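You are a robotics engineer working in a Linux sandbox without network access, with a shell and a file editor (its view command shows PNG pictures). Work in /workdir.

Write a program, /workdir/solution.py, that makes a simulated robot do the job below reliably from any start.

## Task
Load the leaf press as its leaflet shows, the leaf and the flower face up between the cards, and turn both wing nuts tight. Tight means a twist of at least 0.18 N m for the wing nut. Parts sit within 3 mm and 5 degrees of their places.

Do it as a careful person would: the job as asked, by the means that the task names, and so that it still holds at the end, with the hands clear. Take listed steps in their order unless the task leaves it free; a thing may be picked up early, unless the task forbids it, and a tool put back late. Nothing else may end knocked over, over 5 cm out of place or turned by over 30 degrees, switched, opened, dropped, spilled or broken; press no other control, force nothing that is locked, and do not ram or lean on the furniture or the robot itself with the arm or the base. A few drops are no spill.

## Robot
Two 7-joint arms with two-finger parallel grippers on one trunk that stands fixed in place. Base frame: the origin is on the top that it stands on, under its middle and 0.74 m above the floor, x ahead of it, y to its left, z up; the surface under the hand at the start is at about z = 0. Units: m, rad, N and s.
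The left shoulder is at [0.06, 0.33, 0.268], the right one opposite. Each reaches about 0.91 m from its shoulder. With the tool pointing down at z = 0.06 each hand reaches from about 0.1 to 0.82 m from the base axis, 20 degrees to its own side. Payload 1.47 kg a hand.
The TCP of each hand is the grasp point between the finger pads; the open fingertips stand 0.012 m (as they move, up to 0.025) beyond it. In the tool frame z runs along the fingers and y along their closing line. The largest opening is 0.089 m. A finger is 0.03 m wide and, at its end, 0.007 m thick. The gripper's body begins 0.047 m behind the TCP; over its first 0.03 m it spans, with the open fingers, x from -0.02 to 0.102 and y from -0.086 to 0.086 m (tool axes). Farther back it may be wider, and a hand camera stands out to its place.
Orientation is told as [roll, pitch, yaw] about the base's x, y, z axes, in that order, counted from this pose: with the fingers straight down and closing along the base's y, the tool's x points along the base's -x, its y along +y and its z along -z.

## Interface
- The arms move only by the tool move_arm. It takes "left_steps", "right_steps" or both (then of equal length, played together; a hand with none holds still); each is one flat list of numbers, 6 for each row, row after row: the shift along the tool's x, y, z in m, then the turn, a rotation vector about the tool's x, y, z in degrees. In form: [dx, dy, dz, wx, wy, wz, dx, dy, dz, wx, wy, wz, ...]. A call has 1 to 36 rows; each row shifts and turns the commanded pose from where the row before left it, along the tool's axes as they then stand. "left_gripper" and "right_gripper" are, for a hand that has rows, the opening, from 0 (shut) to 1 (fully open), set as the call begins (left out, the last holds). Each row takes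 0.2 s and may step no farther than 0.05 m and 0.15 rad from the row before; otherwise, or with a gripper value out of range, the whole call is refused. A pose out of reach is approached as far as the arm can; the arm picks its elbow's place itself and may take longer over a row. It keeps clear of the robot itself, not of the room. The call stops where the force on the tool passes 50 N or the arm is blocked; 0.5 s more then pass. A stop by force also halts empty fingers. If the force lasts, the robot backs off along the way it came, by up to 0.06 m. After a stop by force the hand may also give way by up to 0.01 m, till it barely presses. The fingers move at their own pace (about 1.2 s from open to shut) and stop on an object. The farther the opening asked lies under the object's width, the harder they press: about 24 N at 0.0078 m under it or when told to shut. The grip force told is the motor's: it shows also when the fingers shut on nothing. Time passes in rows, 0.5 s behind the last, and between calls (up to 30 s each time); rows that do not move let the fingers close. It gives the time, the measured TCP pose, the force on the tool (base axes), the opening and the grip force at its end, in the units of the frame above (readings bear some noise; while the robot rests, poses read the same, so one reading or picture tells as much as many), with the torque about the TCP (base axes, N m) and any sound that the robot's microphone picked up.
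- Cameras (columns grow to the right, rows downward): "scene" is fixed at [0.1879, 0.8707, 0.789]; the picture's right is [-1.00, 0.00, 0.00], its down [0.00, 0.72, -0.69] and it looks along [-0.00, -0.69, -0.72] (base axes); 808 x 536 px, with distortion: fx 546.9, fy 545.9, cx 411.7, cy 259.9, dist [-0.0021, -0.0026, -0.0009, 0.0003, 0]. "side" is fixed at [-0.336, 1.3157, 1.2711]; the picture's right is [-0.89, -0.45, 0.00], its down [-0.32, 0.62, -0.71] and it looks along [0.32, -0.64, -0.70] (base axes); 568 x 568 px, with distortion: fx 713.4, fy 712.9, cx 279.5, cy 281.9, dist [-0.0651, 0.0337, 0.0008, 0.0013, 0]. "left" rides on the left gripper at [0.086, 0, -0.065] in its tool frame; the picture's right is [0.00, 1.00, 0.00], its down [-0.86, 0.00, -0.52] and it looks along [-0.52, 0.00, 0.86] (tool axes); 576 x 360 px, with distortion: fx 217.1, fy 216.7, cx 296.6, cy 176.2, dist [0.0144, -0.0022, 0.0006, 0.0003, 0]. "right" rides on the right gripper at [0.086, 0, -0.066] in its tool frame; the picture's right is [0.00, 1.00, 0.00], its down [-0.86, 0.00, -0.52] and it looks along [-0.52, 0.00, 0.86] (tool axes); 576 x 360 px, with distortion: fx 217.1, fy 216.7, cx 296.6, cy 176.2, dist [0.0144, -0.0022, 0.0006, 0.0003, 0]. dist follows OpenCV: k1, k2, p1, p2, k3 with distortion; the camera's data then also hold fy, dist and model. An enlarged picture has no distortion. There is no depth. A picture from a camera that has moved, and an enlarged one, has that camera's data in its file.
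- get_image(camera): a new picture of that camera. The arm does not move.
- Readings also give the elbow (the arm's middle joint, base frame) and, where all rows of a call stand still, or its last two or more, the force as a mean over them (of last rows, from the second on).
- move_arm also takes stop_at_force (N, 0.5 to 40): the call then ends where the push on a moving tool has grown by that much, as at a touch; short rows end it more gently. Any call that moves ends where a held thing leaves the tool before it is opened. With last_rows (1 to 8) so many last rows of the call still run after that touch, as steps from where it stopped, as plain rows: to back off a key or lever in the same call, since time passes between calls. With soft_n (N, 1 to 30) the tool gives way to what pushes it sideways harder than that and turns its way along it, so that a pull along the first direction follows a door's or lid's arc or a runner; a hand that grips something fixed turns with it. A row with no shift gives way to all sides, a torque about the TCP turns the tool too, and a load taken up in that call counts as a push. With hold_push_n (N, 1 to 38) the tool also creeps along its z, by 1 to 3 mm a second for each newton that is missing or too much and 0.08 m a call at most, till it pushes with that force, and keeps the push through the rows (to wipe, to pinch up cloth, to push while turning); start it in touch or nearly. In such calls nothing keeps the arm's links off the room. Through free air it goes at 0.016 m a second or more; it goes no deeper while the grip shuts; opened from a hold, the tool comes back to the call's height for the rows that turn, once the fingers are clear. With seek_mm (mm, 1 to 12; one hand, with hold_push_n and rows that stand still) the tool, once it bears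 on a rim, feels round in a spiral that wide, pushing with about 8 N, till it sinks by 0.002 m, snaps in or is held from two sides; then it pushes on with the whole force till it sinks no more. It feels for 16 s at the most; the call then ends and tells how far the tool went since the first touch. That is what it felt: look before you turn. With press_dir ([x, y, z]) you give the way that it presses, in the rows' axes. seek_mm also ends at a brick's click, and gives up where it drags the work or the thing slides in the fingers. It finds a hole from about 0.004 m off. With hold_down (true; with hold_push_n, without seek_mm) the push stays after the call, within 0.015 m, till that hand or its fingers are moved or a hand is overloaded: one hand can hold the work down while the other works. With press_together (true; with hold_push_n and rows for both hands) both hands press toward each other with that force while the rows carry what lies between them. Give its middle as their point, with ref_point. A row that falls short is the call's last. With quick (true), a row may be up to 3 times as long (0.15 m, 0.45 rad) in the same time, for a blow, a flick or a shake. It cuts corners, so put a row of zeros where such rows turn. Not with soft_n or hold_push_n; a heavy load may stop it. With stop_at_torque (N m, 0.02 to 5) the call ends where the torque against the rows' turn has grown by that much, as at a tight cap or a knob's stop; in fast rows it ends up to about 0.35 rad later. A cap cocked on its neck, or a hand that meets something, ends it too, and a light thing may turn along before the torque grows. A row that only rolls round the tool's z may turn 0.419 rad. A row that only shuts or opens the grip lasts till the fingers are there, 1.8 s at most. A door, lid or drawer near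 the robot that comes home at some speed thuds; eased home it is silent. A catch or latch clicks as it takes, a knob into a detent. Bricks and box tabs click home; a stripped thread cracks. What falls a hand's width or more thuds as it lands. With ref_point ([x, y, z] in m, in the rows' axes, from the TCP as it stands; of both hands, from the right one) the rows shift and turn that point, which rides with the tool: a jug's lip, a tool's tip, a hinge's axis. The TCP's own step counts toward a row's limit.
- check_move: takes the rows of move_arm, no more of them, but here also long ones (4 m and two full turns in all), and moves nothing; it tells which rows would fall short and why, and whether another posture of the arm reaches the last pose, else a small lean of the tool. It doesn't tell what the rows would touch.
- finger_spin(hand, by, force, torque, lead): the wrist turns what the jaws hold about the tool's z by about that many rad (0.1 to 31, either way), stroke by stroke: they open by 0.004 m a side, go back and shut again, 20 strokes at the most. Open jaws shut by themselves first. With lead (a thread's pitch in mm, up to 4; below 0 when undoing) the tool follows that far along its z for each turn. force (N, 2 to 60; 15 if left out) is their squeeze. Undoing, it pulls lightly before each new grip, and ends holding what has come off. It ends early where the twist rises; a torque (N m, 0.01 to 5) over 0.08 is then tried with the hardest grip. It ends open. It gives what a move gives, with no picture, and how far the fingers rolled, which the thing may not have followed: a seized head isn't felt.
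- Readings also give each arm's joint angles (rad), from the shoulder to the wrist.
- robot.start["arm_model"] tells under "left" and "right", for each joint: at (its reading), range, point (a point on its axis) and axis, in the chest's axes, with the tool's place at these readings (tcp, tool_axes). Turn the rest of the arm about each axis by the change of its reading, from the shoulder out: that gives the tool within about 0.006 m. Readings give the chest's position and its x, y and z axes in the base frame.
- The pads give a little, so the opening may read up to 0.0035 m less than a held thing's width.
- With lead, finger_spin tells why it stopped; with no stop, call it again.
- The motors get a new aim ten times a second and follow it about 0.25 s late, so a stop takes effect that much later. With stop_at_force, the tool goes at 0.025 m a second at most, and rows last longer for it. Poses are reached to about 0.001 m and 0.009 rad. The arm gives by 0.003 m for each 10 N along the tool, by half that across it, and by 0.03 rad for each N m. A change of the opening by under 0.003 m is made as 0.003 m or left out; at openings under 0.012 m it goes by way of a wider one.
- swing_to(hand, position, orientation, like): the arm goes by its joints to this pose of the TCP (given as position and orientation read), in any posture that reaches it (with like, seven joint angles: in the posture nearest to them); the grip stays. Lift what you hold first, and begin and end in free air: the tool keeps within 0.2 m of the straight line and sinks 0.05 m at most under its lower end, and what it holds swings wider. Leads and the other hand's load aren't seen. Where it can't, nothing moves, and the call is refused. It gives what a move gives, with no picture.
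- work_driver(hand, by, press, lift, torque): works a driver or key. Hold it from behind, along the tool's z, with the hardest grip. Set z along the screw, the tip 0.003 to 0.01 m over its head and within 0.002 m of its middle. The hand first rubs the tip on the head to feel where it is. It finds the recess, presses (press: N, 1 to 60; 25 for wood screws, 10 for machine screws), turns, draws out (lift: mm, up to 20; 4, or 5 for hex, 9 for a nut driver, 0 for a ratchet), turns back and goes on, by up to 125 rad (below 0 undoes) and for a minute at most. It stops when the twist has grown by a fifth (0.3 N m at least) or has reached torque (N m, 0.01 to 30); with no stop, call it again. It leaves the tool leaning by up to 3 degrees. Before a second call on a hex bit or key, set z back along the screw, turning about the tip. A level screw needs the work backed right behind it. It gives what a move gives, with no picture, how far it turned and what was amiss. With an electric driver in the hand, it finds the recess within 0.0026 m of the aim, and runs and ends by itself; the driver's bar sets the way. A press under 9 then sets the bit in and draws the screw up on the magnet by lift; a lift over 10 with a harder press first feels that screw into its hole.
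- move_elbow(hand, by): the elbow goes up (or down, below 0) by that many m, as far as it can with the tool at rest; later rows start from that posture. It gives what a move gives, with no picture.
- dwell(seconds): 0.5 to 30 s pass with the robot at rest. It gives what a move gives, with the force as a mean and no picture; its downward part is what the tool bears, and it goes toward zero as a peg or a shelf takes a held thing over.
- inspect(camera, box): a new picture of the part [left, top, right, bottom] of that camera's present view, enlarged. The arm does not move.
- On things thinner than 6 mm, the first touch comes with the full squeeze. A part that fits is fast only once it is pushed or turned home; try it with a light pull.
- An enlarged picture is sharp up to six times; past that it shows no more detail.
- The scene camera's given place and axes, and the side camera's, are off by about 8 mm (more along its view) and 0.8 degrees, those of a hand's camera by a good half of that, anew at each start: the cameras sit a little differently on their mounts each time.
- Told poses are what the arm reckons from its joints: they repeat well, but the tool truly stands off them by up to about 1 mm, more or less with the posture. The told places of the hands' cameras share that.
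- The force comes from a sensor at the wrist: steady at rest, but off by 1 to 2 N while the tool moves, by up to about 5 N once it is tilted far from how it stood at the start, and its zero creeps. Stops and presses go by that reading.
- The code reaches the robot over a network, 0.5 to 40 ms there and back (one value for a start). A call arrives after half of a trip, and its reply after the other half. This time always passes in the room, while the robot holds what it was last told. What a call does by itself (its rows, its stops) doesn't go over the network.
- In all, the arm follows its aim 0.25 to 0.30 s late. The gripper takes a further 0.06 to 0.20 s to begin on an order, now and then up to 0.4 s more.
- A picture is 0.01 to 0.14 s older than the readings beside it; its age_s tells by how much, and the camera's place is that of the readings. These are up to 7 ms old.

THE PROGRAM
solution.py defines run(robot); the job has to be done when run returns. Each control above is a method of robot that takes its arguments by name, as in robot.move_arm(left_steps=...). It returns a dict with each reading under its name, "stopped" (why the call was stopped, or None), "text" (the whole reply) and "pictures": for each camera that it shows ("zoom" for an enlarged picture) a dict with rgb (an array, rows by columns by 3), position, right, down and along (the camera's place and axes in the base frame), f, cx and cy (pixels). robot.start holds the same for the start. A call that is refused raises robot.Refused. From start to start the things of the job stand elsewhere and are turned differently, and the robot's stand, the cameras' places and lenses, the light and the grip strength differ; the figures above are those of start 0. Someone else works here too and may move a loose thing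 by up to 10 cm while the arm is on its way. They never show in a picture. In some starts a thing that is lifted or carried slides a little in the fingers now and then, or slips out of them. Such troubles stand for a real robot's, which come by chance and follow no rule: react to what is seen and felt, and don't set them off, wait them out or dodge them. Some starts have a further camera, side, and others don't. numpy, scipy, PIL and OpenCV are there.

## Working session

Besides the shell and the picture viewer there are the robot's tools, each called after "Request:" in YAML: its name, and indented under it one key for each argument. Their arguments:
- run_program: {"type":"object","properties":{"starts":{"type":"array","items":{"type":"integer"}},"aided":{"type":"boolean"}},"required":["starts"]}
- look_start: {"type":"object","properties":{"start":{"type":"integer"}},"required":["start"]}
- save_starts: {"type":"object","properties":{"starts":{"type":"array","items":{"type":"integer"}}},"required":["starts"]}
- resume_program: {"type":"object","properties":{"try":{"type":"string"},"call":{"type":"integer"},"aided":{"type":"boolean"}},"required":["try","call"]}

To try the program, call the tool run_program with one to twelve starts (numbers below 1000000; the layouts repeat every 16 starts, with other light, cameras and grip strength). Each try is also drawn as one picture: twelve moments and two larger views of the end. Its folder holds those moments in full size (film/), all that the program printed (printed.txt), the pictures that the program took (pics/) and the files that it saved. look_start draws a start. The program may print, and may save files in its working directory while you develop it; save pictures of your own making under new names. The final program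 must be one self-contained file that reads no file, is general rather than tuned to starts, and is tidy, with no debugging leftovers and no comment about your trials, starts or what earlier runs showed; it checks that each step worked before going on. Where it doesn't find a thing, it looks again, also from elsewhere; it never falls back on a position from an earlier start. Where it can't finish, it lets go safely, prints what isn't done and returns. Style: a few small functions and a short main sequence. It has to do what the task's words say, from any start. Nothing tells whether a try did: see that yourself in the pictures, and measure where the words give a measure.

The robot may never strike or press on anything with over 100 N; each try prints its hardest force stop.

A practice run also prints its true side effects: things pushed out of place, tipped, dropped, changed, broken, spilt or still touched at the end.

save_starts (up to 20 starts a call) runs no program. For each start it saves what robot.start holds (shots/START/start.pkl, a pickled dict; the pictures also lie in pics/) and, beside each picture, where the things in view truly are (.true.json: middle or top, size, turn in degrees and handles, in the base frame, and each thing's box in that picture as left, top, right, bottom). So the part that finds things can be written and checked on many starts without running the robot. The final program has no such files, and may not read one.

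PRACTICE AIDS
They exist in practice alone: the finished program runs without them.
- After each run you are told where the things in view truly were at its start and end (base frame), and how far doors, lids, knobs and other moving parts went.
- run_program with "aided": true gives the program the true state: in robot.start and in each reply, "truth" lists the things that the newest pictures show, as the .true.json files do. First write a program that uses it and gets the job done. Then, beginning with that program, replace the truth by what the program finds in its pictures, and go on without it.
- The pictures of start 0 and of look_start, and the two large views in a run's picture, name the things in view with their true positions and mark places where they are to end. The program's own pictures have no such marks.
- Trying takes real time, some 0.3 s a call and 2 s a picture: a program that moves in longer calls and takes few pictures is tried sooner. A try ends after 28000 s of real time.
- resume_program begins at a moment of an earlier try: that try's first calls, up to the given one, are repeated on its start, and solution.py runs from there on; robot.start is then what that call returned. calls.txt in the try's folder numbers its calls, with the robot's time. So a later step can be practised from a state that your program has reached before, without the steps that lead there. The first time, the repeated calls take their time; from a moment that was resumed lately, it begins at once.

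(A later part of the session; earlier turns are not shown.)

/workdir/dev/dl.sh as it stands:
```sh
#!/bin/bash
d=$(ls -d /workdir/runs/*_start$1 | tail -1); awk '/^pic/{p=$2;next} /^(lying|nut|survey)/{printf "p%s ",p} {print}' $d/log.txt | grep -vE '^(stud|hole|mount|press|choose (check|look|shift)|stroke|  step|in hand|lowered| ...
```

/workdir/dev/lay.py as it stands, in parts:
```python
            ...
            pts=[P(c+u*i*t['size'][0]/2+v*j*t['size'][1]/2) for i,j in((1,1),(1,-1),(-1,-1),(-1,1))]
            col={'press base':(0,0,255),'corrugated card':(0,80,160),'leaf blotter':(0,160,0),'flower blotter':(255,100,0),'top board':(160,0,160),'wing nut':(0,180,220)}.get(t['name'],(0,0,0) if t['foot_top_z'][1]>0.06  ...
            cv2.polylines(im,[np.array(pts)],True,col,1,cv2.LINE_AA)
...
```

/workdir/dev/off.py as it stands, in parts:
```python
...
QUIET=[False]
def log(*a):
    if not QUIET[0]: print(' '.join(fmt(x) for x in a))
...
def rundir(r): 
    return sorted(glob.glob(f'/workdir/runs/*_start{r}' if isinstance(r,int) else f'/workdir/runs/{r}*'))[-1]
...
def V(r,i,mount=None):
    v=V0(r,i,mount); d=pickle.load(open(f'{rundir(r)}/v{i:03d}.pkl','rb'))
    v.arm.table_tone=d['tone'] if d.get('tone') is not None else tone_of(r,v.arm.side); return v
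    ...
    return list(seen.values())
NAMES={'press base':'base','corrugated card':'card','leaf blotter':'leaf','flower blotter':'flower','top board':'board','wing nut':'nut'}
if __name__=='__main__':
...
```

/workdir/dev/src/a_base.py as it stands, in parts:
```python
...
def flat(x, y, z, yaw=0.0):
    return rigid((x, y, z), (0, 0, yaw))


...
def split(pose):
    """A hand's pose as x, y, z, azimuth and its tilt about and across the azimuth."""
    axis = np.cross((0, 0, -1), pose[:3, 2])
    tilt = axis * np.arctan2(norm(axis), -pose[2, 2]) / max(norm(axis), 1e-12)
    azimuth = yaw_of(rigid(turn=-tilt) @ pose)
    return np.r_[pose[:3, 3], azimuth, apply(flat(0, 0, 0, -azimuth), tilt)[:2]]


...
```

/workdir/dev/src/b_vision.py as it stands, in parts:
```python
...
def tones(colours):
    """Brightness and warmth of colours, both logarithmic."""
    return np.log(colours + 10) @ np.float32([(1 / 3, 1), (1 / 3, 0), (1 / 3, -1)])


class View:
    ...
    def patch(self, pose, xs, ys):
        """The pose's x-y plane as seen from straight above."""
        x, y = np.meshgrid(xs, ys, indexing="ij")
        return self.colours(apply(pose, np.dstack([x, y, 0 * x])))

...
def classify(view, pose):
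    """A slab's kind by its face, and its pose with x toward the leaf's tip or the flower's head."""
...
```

```bash
cd /workdir; grep survey runs/038_start72/log.txt | sed -n '10,14p' | cut -c1-260; python dev/off.py 038_start72 3 117-122; dev/dl.sh 75 | sed -n '4,200p' | grep -v '^took 0.05[56] 0.056 [12][0-9.]* 0 '
```

```text
survey card 0.93(297,-275,176) card 0.83(295,210,180) nut 0.00(334,-96,0) nut 0.00(421,-119,0) base 0.00(200,-45,48)
survey card 0.82(292,209,180) nut 0.00(334,-96,0) nut 0.00(420,-117,0) base 0.00(200,-42,48)
survey card 0.83(292,210,180) nut 0.00(334,-96,0) nut 0.00(421,-117,0) base 0.00(200,-42,48)
survey card 0.82(292,210,180) nut 0.00(334,-96,0) nut 0.00(421,-119,0) base 0.00(202,-37,48)
survey card 0.82(292,210,180) nut 0.00(336,-95,0) nut 0.00(421,-118,0) base 0.00(200,-43,48)
choose take layer 1 left 0.014 [ 0.225 0.182 0.032 -0.157 -0. 0. ]
p20 lying card 0.924 [0.224 0.184 0.017] 171 [-0.118 -1.272] err(1 -0 -0) tilt 0
MISHAP L1 test drop
p26 survey
p28 lying card 0.977 [0.289 0.039 0.017] 138 [ 5.369 -8.766] err(0 -1 -0) tilt 10
choose take layer 1 left 0.001 [ 0.288 0.036 0.032 -0.740 0.153 0.094]
p32 lying card 0.968 [0.289 0.039 0.017] 138.2 [ 5.585 -8.736] err(0 -1 -1) tilt 10
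check card 0.910 [ 0.265 -0.048 0.836]
DONE L1 362.7 301
choose take layer 2 right 0.016 [ 0.247 -0.352 0.032 0.104 -0. 0. ]
p39 lying leaf 0.901 [ 0.249 -0.354 0.018] 5.442 [-0.608 0.029] err(-1 0 1) tilt 0
MISHAP L2 test drop
p45 survey
p47 lying leaf 0.991 [ 0.297 -0.164 0.02 ] -42.04 [ -3.034 -10.963] err(-0 -2 -0) tilt 12
choose take layer 2 left 0.012 [ 0.300 -0.162 0.034 -0.728 -0.191 0.053]
grasp 0 7.017e-15
p49 lying leaf 1 [ 0.297 -0.164 0.020] -42.04 [ -3.093 -11.480] err(-0 -1 -0) tilt 12
MISHAP L2 the fingers came down on something
p55 survey
p57 lying leaf 0.928 [ 0.296 -0.163 0.020] -42.75 [ -2.986 -11.858] err(-2 -1 0) tilt 12
choose take layer 2 right 0.016 [ 0.299 -0.161 0.035 -0.740 -0.207 0.052]
grasp 0 7.017e-15
p59 lying leaf 0.857 [ 0.296 -0.163 0.020] -42.77 [ -2.840 -11.840] err(-2 -0 0) tilt 12
took 0.050 0.056 1.1 0.009 0.004 [-0.2 1.2 5.3]
MISHAP L2 the fingers did not close on the part
p65 survey
p67 lying leaf 1 [ 0.293 -0.166 0.020] -42.79 [ -4.594 -18.742] err(-1 0 0) tilt 19
choose take layer 2 right 0.027 [ 0.341 -0.204 0.030 -0.733 -0.327 0.081]
grasp -0.09 7.017e-15
p69 lying leaf 0.995 [ 0.293 -0.167 0.022 ] -42.69 [ -4.294 -19.119] err(-1 -1 2) tilt 19
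check card 0.901 [ 0.451 -0.974 -1.422]
choose take layer 2 left 0.019 [ 0.225 0.182 0.032 2.984 -0. 0. ]
p75 lying leaf 1 [0.225 0.181 0.017] 172.3 [-0.276 -0.394] err(-0 -1 -0) tilt 0
check leaf 1 [0.205 0.042 0.938 ]
DONE L2 847.9 784.6
choose take layer 3 left 0.026 [ 0.252 0.267 0.032 -0.157 -0. 0. ]
grasp -0.015 7.017e-15
p80 lying card 1 [0.238 0.269 0.018 ] 171.1 [ 0.041 -0.351] err(0 -0 0) tilt 0
choose take layer 3 left 0.012 [ 0.225 0.182 0.033 -0.157 -0. 0. ]
p84 lying card 0.995 [0.225 0.183 0.017] 171.3 [ 0.108 -0.241] err(0 -0 -0) tilt 0
check card 0.955 [0.332 0.449 0.866]
DONE L3 969.9 784.6
choose take layer 4 left 0.004 [ 0.21 0.102 0.032 -0.209 -0. 0. ]
p91 lying flower 1 [0.209 0.101 0.016] -10.65 [-0.277 0.010] err(-0 -1 -1) tilt 0
MISHAP L4 test drop
p97 survey
p99 lying flower 0.968 [0.29 0.009 0.012] -38.55 [-3.565 5.872] err(-0 -1 -0) tilt 7
choose take layer 4 left 0.001 [ 0.289 0.007 0.027 -0.676 0.102 0.062]
p103 lying flower 0.924 [0.29 0.009 0.012] -38.52 [-3.485 5.901] err(0 -1 0) tilt 7
took 0.056 0.056 17.8 0.001 0.004 [0.4 -0.2 0.5]
check flower 0.991 [0.277 0.035 0.815]
DONE L4 1134 1071
choose take layer 5 right 0.028 [ 0.254 -0.271 0.032 0.104 -0. 0. ]
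grasp 0.015 7.017e-15
p108 lying card 0.955 [ 0.237 -0.270 0.018] 4.521 [-0.250 0.054] err(-2 -0 1) tilt 0
choose take layer 5 right 0.006 [ 0.21 0.097 0.033 -0.157 -0. 0. ]
p112 lying card 1 [0.210 0.097 0.018] -9.424 [ 0.003 -0.034] err(-1 -1 0) tilt 0
check card 0.964 [ 0.542 -0.097 0.348]
DONE L5 1275 1263
p117 lying board 0.986 [0.235 0.372 0.026] 175 [ 0.001 -0.028] err(1 0 0) tilt 0
choose take layer 6 left 0.005 [ 0.235 0.372 0.041 -0.086 0.000 0. ]
p121 lying board 0.977 [0.234 0.372 0.026] 175.1 [ 0.004 -0.179 ] err(1 0 1) tilt 0
MISHAP L6 test drop
p127 survey
p129 lying board 1 [ 0.267 -0.079 0.012] -69.62 [0.140 0.240] err(-1 -1 1) tilt 0
choose take layer 6 left 0.052 [ 0.300 -0.168 0.027 -1.214 0.004 0.257]
grasp 0.095 7.017e-15
p131 lying board 1 [ 0.266 -0.079 0.012] -69.6 [0.078 0.052] err(-2 -2 0) tilt 0
took 0.055 0.056 17.3 0.009 0.004 [0.4 -0.9 3.1]
MISHAP L6 the left arm : the held thing left the tool
p137 survey
p139 lying board 1 [0.216 0.050 0.012] 148.5 [-0.082 0.525] err(-1 -2 0) tilt 0
choose take layer 6 right 0.021 [ 0.280 0.011 0.027 -0.549 -0.009 -0.001]
grasp -0.075 7.017e-15
p141 lying board 1 [0.215 0.051 0.012] 148.5 [-0.089 0.178 ] err(-1 -1 0) tilt 0
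MISHAP L6 the base's edges are not clear
p149 survey
check card 0.785 [ 1.388 -1.862 0.712]
choose take layer 6 right 0.005 [ 0.21 0.092 0.032 -0.157 -0. 0. ]
p155 lying board 0.906 [0.211 0.096 0.026] -9.398 [-0.096 0.881] err(-1 -1 0) tilt 0
check board 0.982 [0.636 0.619 0.472]
DONE L6 1738 1726
```

View /workdir/dev/a.png

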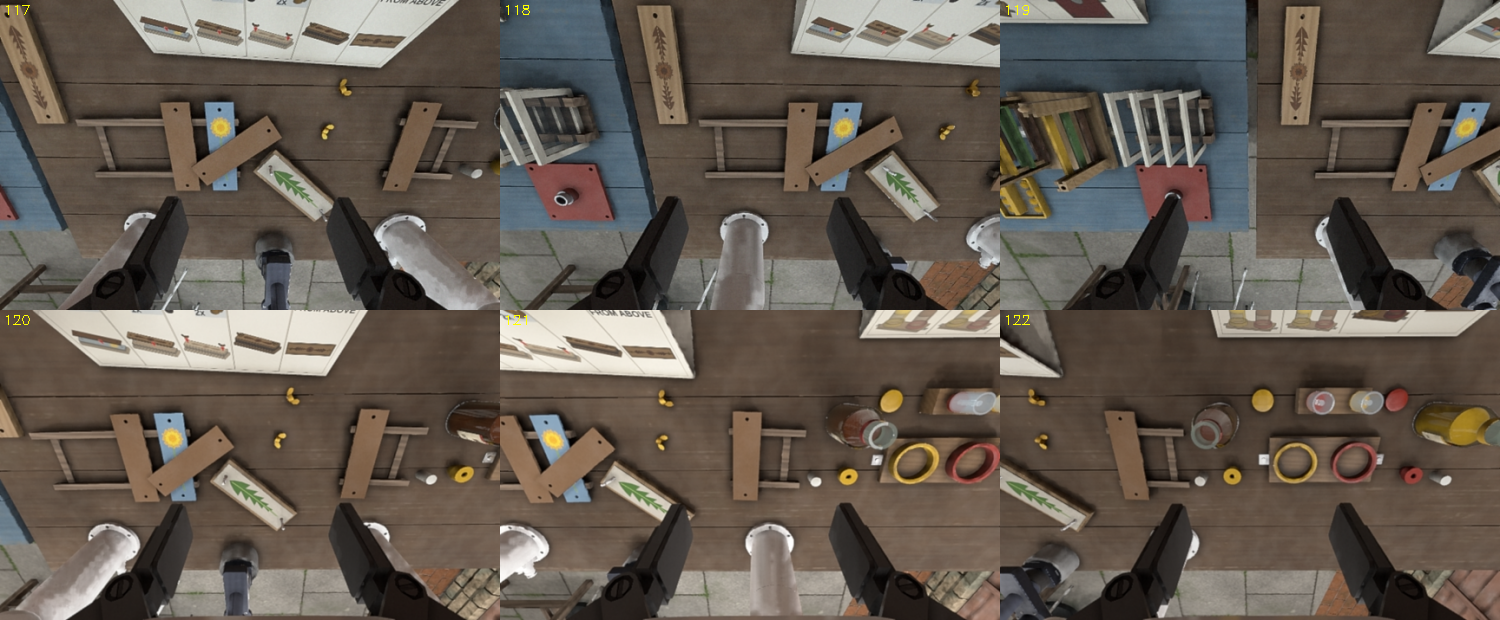

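```bash
cd /workdir; dev/dl.sh 70 | sed -n '4,200p' | grep -vE '^(took 0.05[56] 0.056 [12][0-9.]* 0 |p[0-9]* survey|check)' | awk '/^p[0-9]* lying/{last=$0;next} {if(last!="")print last; last=""; print}' | cut -c1-110; grep -n -B4 '^check card 0.607' runs/038_start72/log.txt | cut -c1-100; cat > dev/t24.py <<'E'
from off import *
rows=[]
for r in ('038_start72','038_start75','038_start70'):
  n=len(glob.glob(rundir(r)+'/v*.pkl'))
  for i in range(n):
    v=V(r,i); top={}
    for t in v.truth:
        if t['name'] in NAMES and t['name']!='wing nut':
            k=NAMES[t['name']]; z=0.015 if k=='base' else t['centre'][2]+t['size'][2]/2
            if any(o is not t and o['name'] in NAMES and o['name']!='wing nut' and norm(np.subtract(o['centre'][:2],t['centre'][:2]))<0.075 and (o['foot_top_z'][1]>z+0.001 and o['name']!='press base') for o in v.truth): continue
            pose=flat(*t['centre'][:2],z,np.radians(t['yaw']))
            face=v.patch(pose,np.linspace(-0.07,0.07,57),np.linspace(-0.02,0.02,23))
            if np.isnan(face).mean()>0.2 or v.tool[2,3]>0.25 and abs(t['centre'][1]-v.tool[1,3])>0.3: continue
            rim=face[:,[0,1,-2,-1]]; s=np.nanmedian(tones(rim),(0,1))-v.arm.table_tone
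            if s[0]>-0.5: rows.append((r[-2:],v.arm.side[0],k,'hi' if v.tool[2,3]>0.25 else 'lo',s,classify(v,pose).kind,v.arm.table_tone))
for key in sorted({x[:4] for x in rows if x[2] in('card','base','board')}):
    a=np.array([x[4] for x in rows if x[:4]==key]); print(*key,len(a),np.percentile(a[:,0],[5,50,95]).round(2),np.percentile(a[:,1],[5,50,95]).round(3),dict(Counter(x[5] for x in rows if x[:4]==key)),[x[6] for x in rows if x[:4]==key][0].round(2))
E
python dev/t24.py
```

```text
choose take layer 1 right 0.009 [ 0.2 -0.115 0.032 0.261 -0. 0. ]
p20 lying card 1 [ 0.202 -0.113 0.018] 15.59 [ 0.076 -0.006] err(0 0 0) tilt 0
MISHAP L1 test drop
p28 lying card 0.955 [0.290 0.020 0.016] 2.765 [-1.479 21.626] err(0 0 1) tilt 21
choose take layer 1 right 0.012 [0.275 0.014 0.031 0.043 0.377 0.026]
grasp -0.015 7.017e-15
p30 lying card 0.865 [0.289 0.02 0.015] 2.683 [-1.623 21.174] err(-1 -0 -0) tilt 21
took 0.056 0.056 20.6 0.007 0.004 [-0.7 -0.5 0.6]
choose take layer 1 left 0.011 [ 0.2 -0.115 0.033 0.261 -0. -0. ]
p36 lying card 0.991 [ 0.200 -0.114 0.018] 15.14 [-0.007 0.189] err(-0 0 0) tilt 0
DONE L1 411.9 356.1
choose take layer 2 right 0.008 [ 0.225 -0.197 0.032 0.261 -0. 0. ]
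p43 lying leaf 1 [ 0.225 -0.196 0.017] 15.53 [-0.180 0.009] err(0 0 -0) tilt 0
MISHAP L2 test drop
p51 lying leaf 0.995 [ 0.291 -0.023 0.010] 17.24 [ -0.149 -14.851] err(0 0 0) tilt 15
choose take layer 2 right 0.028 [ 0.290 -0.022 0.021 0.301 -0.119 0.002]
grasp 0 -8.021
p53 lying leaf 0.995 [ 0.291 -0.023 0.010] 17.23 [ -0.106 -14.941] err(0 0 0) tilt 15
MISHAP L2 the right arm : the held thing left the tool
p61 lying leaf 0.995 [ 0.290 -0.019 0.010] 17.58 [ 0.006 -13.451] err(0 0 1) tilt 14
choose take layer 2 left 0.029 [ 0.204 -0.045 0.021 0.306 -0.094 -0.000]
grasp -0.09 8.021
p63 lying leaf 1 [ 0.289 -0.018 0.010] 17.67 [ -0.050 -13.78 ] err(-0 1 1) tilt 14
MISHAP L2 the left arm : the held thing left the tool
p71 lying leaf 1 [ 0.288 -0.015 0.003] 18 [-0.143 0.047] err(1 0 -0) tilt 0
choose take layer 2 right 0.026 [ 0.203 -0.043 0.018 0.314 0.000 0.002]
grasp -0.09 7.017e-15
p73 lying leaf 1 [ 0.288 -0.015 0.002] 17.91 [-0.281 0.229] err(1 0 -1) tilt 0
took 0.056 0.056 21.5 0.006 0.004 [0.3 -0.8 3]
choose take layer 2 right 0.005 [ 0.2 -0.115 0.032 0.261 -0. -0. ]
p79 lying leaf 0.995 [ 0.198 -0.114 0.017] 15.28 [-0.196 -0.200] err(-0 -0 -0) tilt 0
DONE L2 741.3 881.8
choose take layer 3 left 0.016 [ 0.32 0.294 0.032 -0.052 -0. 0. ]
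p86 lying card 0.995 [0.319 0.295 0.018] 178.1 [ 0.032 -0.027] err(-0 -0 1) tilt 0
MISHAP L3 test drop
p94 lying card 0.986 [0.293 0.137 0.003] -1.033 [-0.227 -0.105] err(-0 -0 -0) tilt 0
choose take layer 3 right 0.106 [ 0.293 0.137 0.028 -0.018 -0. 0. ]
drawn [-0.000 -0.022 -0. ] [0.1 3.1 4.1]
p96 lying card 0.852 [0.293 0.121 0.003] 2.885 [-0.17 -0.469] err(0 0 -0) tilt 0
choose take layer 3 right 0.147 [ 0.172 0.115 0.025 0.050 -0. 0. ]
pushed -0.000 0 [0.036 0.001 0. ]
p98 lying card 0.875 [0.324 0.122 0.003] 2.796 [-0.194 -0.175] err(0 -0 -0) tilt 0
choose take layer 3 right 0.068 [ 0.202 0.130 0.025 0.048 -0. -0. ]
pushed -0.000 0 [0.060 0.003 0. ]
p100 lying card 0.933 [0.378 0.123 0.003] -0.531 [-0.172 -0.062 ] err(-1 0 -0) tilt 0
choose take layer 3 left 0.029 [ 0.468 0.122 0.018 3.132 0.001 -0.003 ]
grasp 0.09 7.017e-15
p102 lying card 0.962 [0.377 0.123 0.004] -0.710 [ 0.321 -0.843] err(-1 0 0) tilt 0
took 0.050 0.056 1.4 0.007 0.004 [-0.4 -2.8 4.1]
MISHAP L3 the fingers did not close on the part
p110 lying card 0.888 [0.371 0.124 0.004 ] -179.2 [-0.018 0.429] err(-6 -0 -0) tilt 0
choose take layer 3 left 0.063 [ 0.250 0.123 0.025 0.013 -0. -0. ]
pushed -0.001 0 [0.061 0.000 0. ]
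p112 lying card 0.959 [0.426 0.120 0.003] 177.8 [0.293 0.482] err(-0 0 -0) tilt 0
choose take layer 3 left 0.010 [ 0.426 0.120 0.018 -0.038 -0.008 0.005]
p116 lying card 0.982 [0.426 0.120 0.003] 177.8 [ 0.231 -0.135] err(-0 0 -0) tilt 0
took 0.056 0.056 20.4 0.004 0.004 [0.2 -0.2 3.2]
DONE L3 1323 1231
choose take layer 4 left 0.004 [ 0.317 0.207 0.032 -0.052 -0. 0. ]
p123 lying flower 1 [0.316 0.209 0.017] -1.88 [-0.079 -0.126] err(-0 -0 -0) tilt 0
MISHAP L4 test drop
p131 lying flower 1 [0.292 0.156 0.011] -3.728 [-0.076 18.028] err(-0 -0 0) tilt 18
choose take layer 4 right 0.030 [ 0.292 0.156 0.019 -0.065 0.054 0.001]
grasp 0 14.9
p133 lying flower 0.995 [0.292 0.156 0.011] -3.742 [-0.117 18.182] err(-0 0 0) tilt 18
took 0.054 0.054 16.1 0.006 0.004 [0 -0.3 2.7]
choose take layer 4 right 0.005 [ 0.315 0.210 0.032 -0.052 -0. 0. ]
p139 lying flower 1 [0.314 0.210 0.016] -3.007 [-0.288 0.006] err(0 0 -1) tilt 0
DONE L4 1390 1530
choose take layer 5 left 0.013 [ 0.322 0.382 0.032 -0.052 -0. 0. ]
p146 lying card 1 [0.322 0.381 0.018 ] 178.1 [ 0.238 -0.018] err(-0 -1 -0) tilt 0
MISHAP L5 test drop
p154 lying card 0.995 [0.290 0.289 0.018] -0.166 [-0.121 0.321] err(-1 -0 1) tilt 0
choose take layer 5 left 0.011 [ 0.305 0.289 0.033 -0.002 0.005 0.002]
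grasp 0.015 7.017e-15
p156 lying card 1 [0.290 0.289 0.018] -0.145 [-0.162 -0.032] err(-1 -0 0) tilt 0
choose take layer 5 left 0.005 [ 0.32 0.295 0.033 -0.052 -0. 0. ]
p162 lying card 0.968 [0.320 0.294 0.018] -2.96 [-0.265 -0.142] err(-1 -0 0) tilt 0
DONE L5 1768 1779
p167 lying board 1 [0.242 0.519 0.023] 115.8 [-4.526 -7.445] err(0 -0 0) tilt 9
choose take layer 6 left 0.005 [ 0.24 0.519 0.037 2.025 -0.130 0.079]
p171 lying board 0.995 [0.242 0.519 0.023] 115.7 [-4.236 -8.309] err(0 -0 1) tilt 9
MISHAP L6 test drop
p179 lying board 1 [0.298 0.180 0.025] 43.44 [4.545 9.928 ] err(0 0 0) tilt 11
choose take layer 6 right 0.008 [ 0.299 0.177 0.039 0.765 0.173 -0.079]
p183 lying board 1 [0.298 0.180 0.025 ] 43.4 [4.621 9.687 ] err(0 0 0) tilt 11
DONE L6 1881 1978
557-pic 92
558-pic 93
559-stud 0.9916 1.7 -1.1
560-press 0.9911 [ 0.1998 -0.044 ] 47.5 0.159
561:check card 0.6071 [-0.7556  1.1347  1.3201]
70 l base hi 2 [0.46 0.48 0.5 ] [0.022 0.023 0.023] {'base': 2} [4.67 0.46]
70 l base lo 4 [0.26 0.38 0.47] [0.047 0.12  0.13 ] {'card': 2, 'unknown': 1, 'base': 1} [4.67 0.46]
70 l board hi 20 [0.44 0.51 0.56] [0.03  0.051 0.071] {'board': 19, 'unknown': 1} [4.67 0.46]
70 l board lo 12 [0.42 0.59 0.66] [-0.013  0.036  0.094] {'board': 8, 'unknown': 4} [4.7  0.45]
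70 l card hi 47 [0.16 0.24 0.32] [0.137 0.146 0.153] {'card': 46, 'unknown': 1} [4.67 0.46]
70 l card lo 40 [0.13 0.23 0.35] [0.138 0.145 0.153] {'card': 40} [4.67 0.46]
70 r base hi 1 [0.5 0.5 0.5] [0.038 0.038 0.038] {'base': 1} [4.65 0.45]
70 r base lo 5 [0.4  0.47 0.53] [0.022 0.115 0.136] {'card': 3, 'base': 2} [4.65 0.45]
70 r board hi 1 [0.57 0.57 0.57] [0.051 0.051 0.051] {'board': 1} [4.65 0.45]
70 r board lo 7 [0.37 0.6  0.68] [-0.04   0.027  0.073] {'unknown': 2, 'board': 5} [4.63 0.45]
70 r card hi 15 [0.16 0.25 0.34] [0.13  0.144 0.15 ] {'card': 14, 'unknown': 1} [4.65 0.45]
70 r card lo 51 [0.17 0.27 0.39] [0.134 0.144 0.154] {'card': 51} [4.65 0.45]
72 l base hi 3 [0.4  0.46 0.47] [0.024 0.03  0.051] {'base': 3} [4.46 0.27]
72 l base lo 2 [0.35 0.44 0.54] [0.017 0.073 0.13 ] {'base': 1, 'card': 1} [4.46 0.27]
72 l board hi 58 [0.36 0.48 0.54] [0.089 0.099 0.121] {'unknown': 7, 'board': 33, 'card': 18} [4.46 0.27]
72 l board lo 2 [0.28 0.3  0.33] [0.134 0.143 0.152] {'card': 2} [4.46 0.27]
72 l card hi 158 [0.14 0.25 0.33] [0.134 0.144 0.156] {'card': 155, 'unknown': 3} [4.46 0.27]
72 l card lo 27 [0.08 0.21 0.32] [0.137 0.144 0.16 ] {'card': 27} [4.46 0.27]
72 r base hi 3 [0.51 0.53 0.59] [0.033 0.033 0.067] {'base': 3} [4.5  0.33]
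72 r base lo 4 [0.43 0.48 0.52] [0.052 0.053 0.068] {'base': 4} [4.5  0.33]
72 r board lo 2 [0.42 0.44 0.47] [0.119 0.127 0.136] {'unknown': 1, 'card': 1} [4.5  0.33]
72 r card hi 93 [0.15 0.26 0.36] [0.107 0.139 0.149] {'card': 86, 'unknown': 7} [4.5  0.33]
72 r card lo 34 [0.15 0.21 0.31] [0.135 0.146 0.151] {'card': 34} [4.5  0.33]
75 l base hi 2 [-0.39  0.02  0.43] [-0.064 -0.021  0.022] {'base': 1, 'unknown': 1} [4.67 0.36]
75 l base lo 5 [0.4  0.43 0.52] [0.03  0.037 0.086] {'base': 5} [4.67 0.36]
75 l board hi 17 [0.43 0.5  0.58] [0.033 0.066 0.089] {'board': 15, 'unknown': 2} [4.67 0.36]
75 l board lo 15 [0.45 0.51 0.58] [0.027 0.071 0.103] {'unknown': 2, 'board': 13} [4.67 0.36]
75 l card hi 24 [0.17 0.25 0.37] [0.12  0.146 0.164] {'card': 23, 'unknown': 1} [4.67 0.36]
75 l card lo 55 [0.08 0.2  0.34] [0.106 0.153 0.173] {'card': 51, 'unknown': 4} [4.67 0.36]
75 r base hi 4 [0.51 0.54 0.57] [0.016 0.028 0.04 ] {'base': 4} [4.69 0.37]
75 r board hi 3 [0.4  0.55 0.63] [0.016 0.059 0.068] {'board': 2, 'unknown': 1} [4.69 0.36]
75 r board lo 7 [0.42 0.55 0.56] [0.036 0.066 0.12 ] {'unknown': 2, 'card': 1, 'board': 4} [4.69 0.37]
75 r card hi 33 [0.15 0.24 0.31] [0.111 0.144 0.154] {'unknown': 7, 'card': 26} [4.69 0.37]
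75 r card lo 32 [0.14 0.25 0.39] [0.129 0.145 0.153] {'card': 31, 'unknown': 1} [4.69 0.37]
```

```bash
cd /workdir; cat > dev/t25.py <<'E'
from off import *
import re
QUIET[0]=True
for d in sorted(glob.glob('/workdir/runs/0[23][0189]_start*')):
    r=d.split('/')[-1]
    if r<'029': continue
    pics=[];out=[];n=0
    for l in open(d+'/log.txt'):
        if l.startswith('pic'): pics.append(int(l.split()[1]))
        if l.startswith('press'):
            x=[float(a) for a in re.findall(r'-?\d+\.?\d*(?:e-?\d+)?',l)]; v=V(r,pics[-2]); p=flat(x[1],x[2],0.015,np.radians(x[3]))
            xs=np.linspace(-0.07,0.07,29)
            a=np.nanmedian(tones(v.patch(p,xs,(-0.0335,-0.0325,0.0325,0.0335))),(0,1))-v.arm.table_tone; b=np.nanmedian(tones(v.patch(p@flat(0,0,0.004),xs,np.linspace(-0.024,0.024,9))),(0,1))-v.arm.table_tone
            out.append('%.2f(%.2f)'%(a[0]-b[0],b[0]-3*b[1]))
        if l.startswith('DONE L1') or l.startswith('DONE layer 1'): break
    print(r,*out)
E
python dev/t25.py
```

```text
029_start32 0.01(-0.01) 0.07(-0.38)
029_start34 -0.01(0.47) 0.09(-0.05)
029_start36 -0.01(0.46) 0.14(-0.17)
029_start37 -0.02(0.37) 0.08(-0.27)
029_start38 0.00(0.39) 0.16(-0.27)
029_start42 -0.03(0.41) 0.14(-0.23)
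030_start48 0.01(0.41) 0.15(-0.37)
030_start50 -0.01(0.46) 0.07(-0.15)
030_start52 -0.00(0.52) 0.14(-0.23)
030_start53 -0.01(0.43) 0.08(-0.22)
030_start54 -0.00(0.44) 0.16(-0.25)
030_start58 -0.02(0.44) 0.11(-0.13)
031_start65 0.02(0.24) 0.01(0.20) 0.01(0.13) 0.07(-0.31)
031_start67 0.01(0.20) 0.01(0.09) 0.01(0.14) 0.01(0.08) 0.09(-0.29)
031_start69 -0.01(0.39) -0.01(0.38) 0.09(-0.37)
031_start70 0.00(0.44) -0.00(0.42) -0.00(0.42) -0.00(0.43) 0.02(0.06)
038_start70 0.00(0.43) -0.00(0.50) -0.00(0.32) 0.14(-0.27)
038_start72 0.00(0.31) -0.00(-0.06)
038_start75 0.01(0.18) 0.01(0.17) 0.10(-0.34)
```

```bash
cd /workdir; sed -i "s/out.append('%.2f(%.2f)'%(a\[0\]-b\[0\],b\[0\]-3\*b\[1\]))/out.append('%.2f'%((a-b)@(1,-3)))/; s/(-0.0335,-0.0325,0.0325,0.0335)/(-0.034,-0.033,0.033,0.034)/" dev/t25.py; python dev/t25.py | tr '\n' ';'
```

```text
029_start32 -0.01 0.20;029_start34 -0.01 0.42;029_start36 -0.04 0.49;029_start37 -0.01 0.45;029_start38 -0.02 0.58;029_start42 -0.03 0.54;030_start48 -0.01 0.55;030_start50 -0.01 0.43;030_start52 -0.03 0.46;030_start53 -0.00 0.44;030_start54 -0.03 0.59;030_start58 -0.00 0.49;031_start65 0.04 0.02 0.01 0.30;031_start67 0.01 -0.00 0.01 0.01 0.33;031_start69 -0.01 -0.01 0.44;031_start70 -0.01 -0.01 -0.01 -0.00 0.06;038_start70 -0.00 -0.00 -0.00 0.54;038_start72 -0.00 0.02;038_start75 0.04 0.03 0.42;
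```

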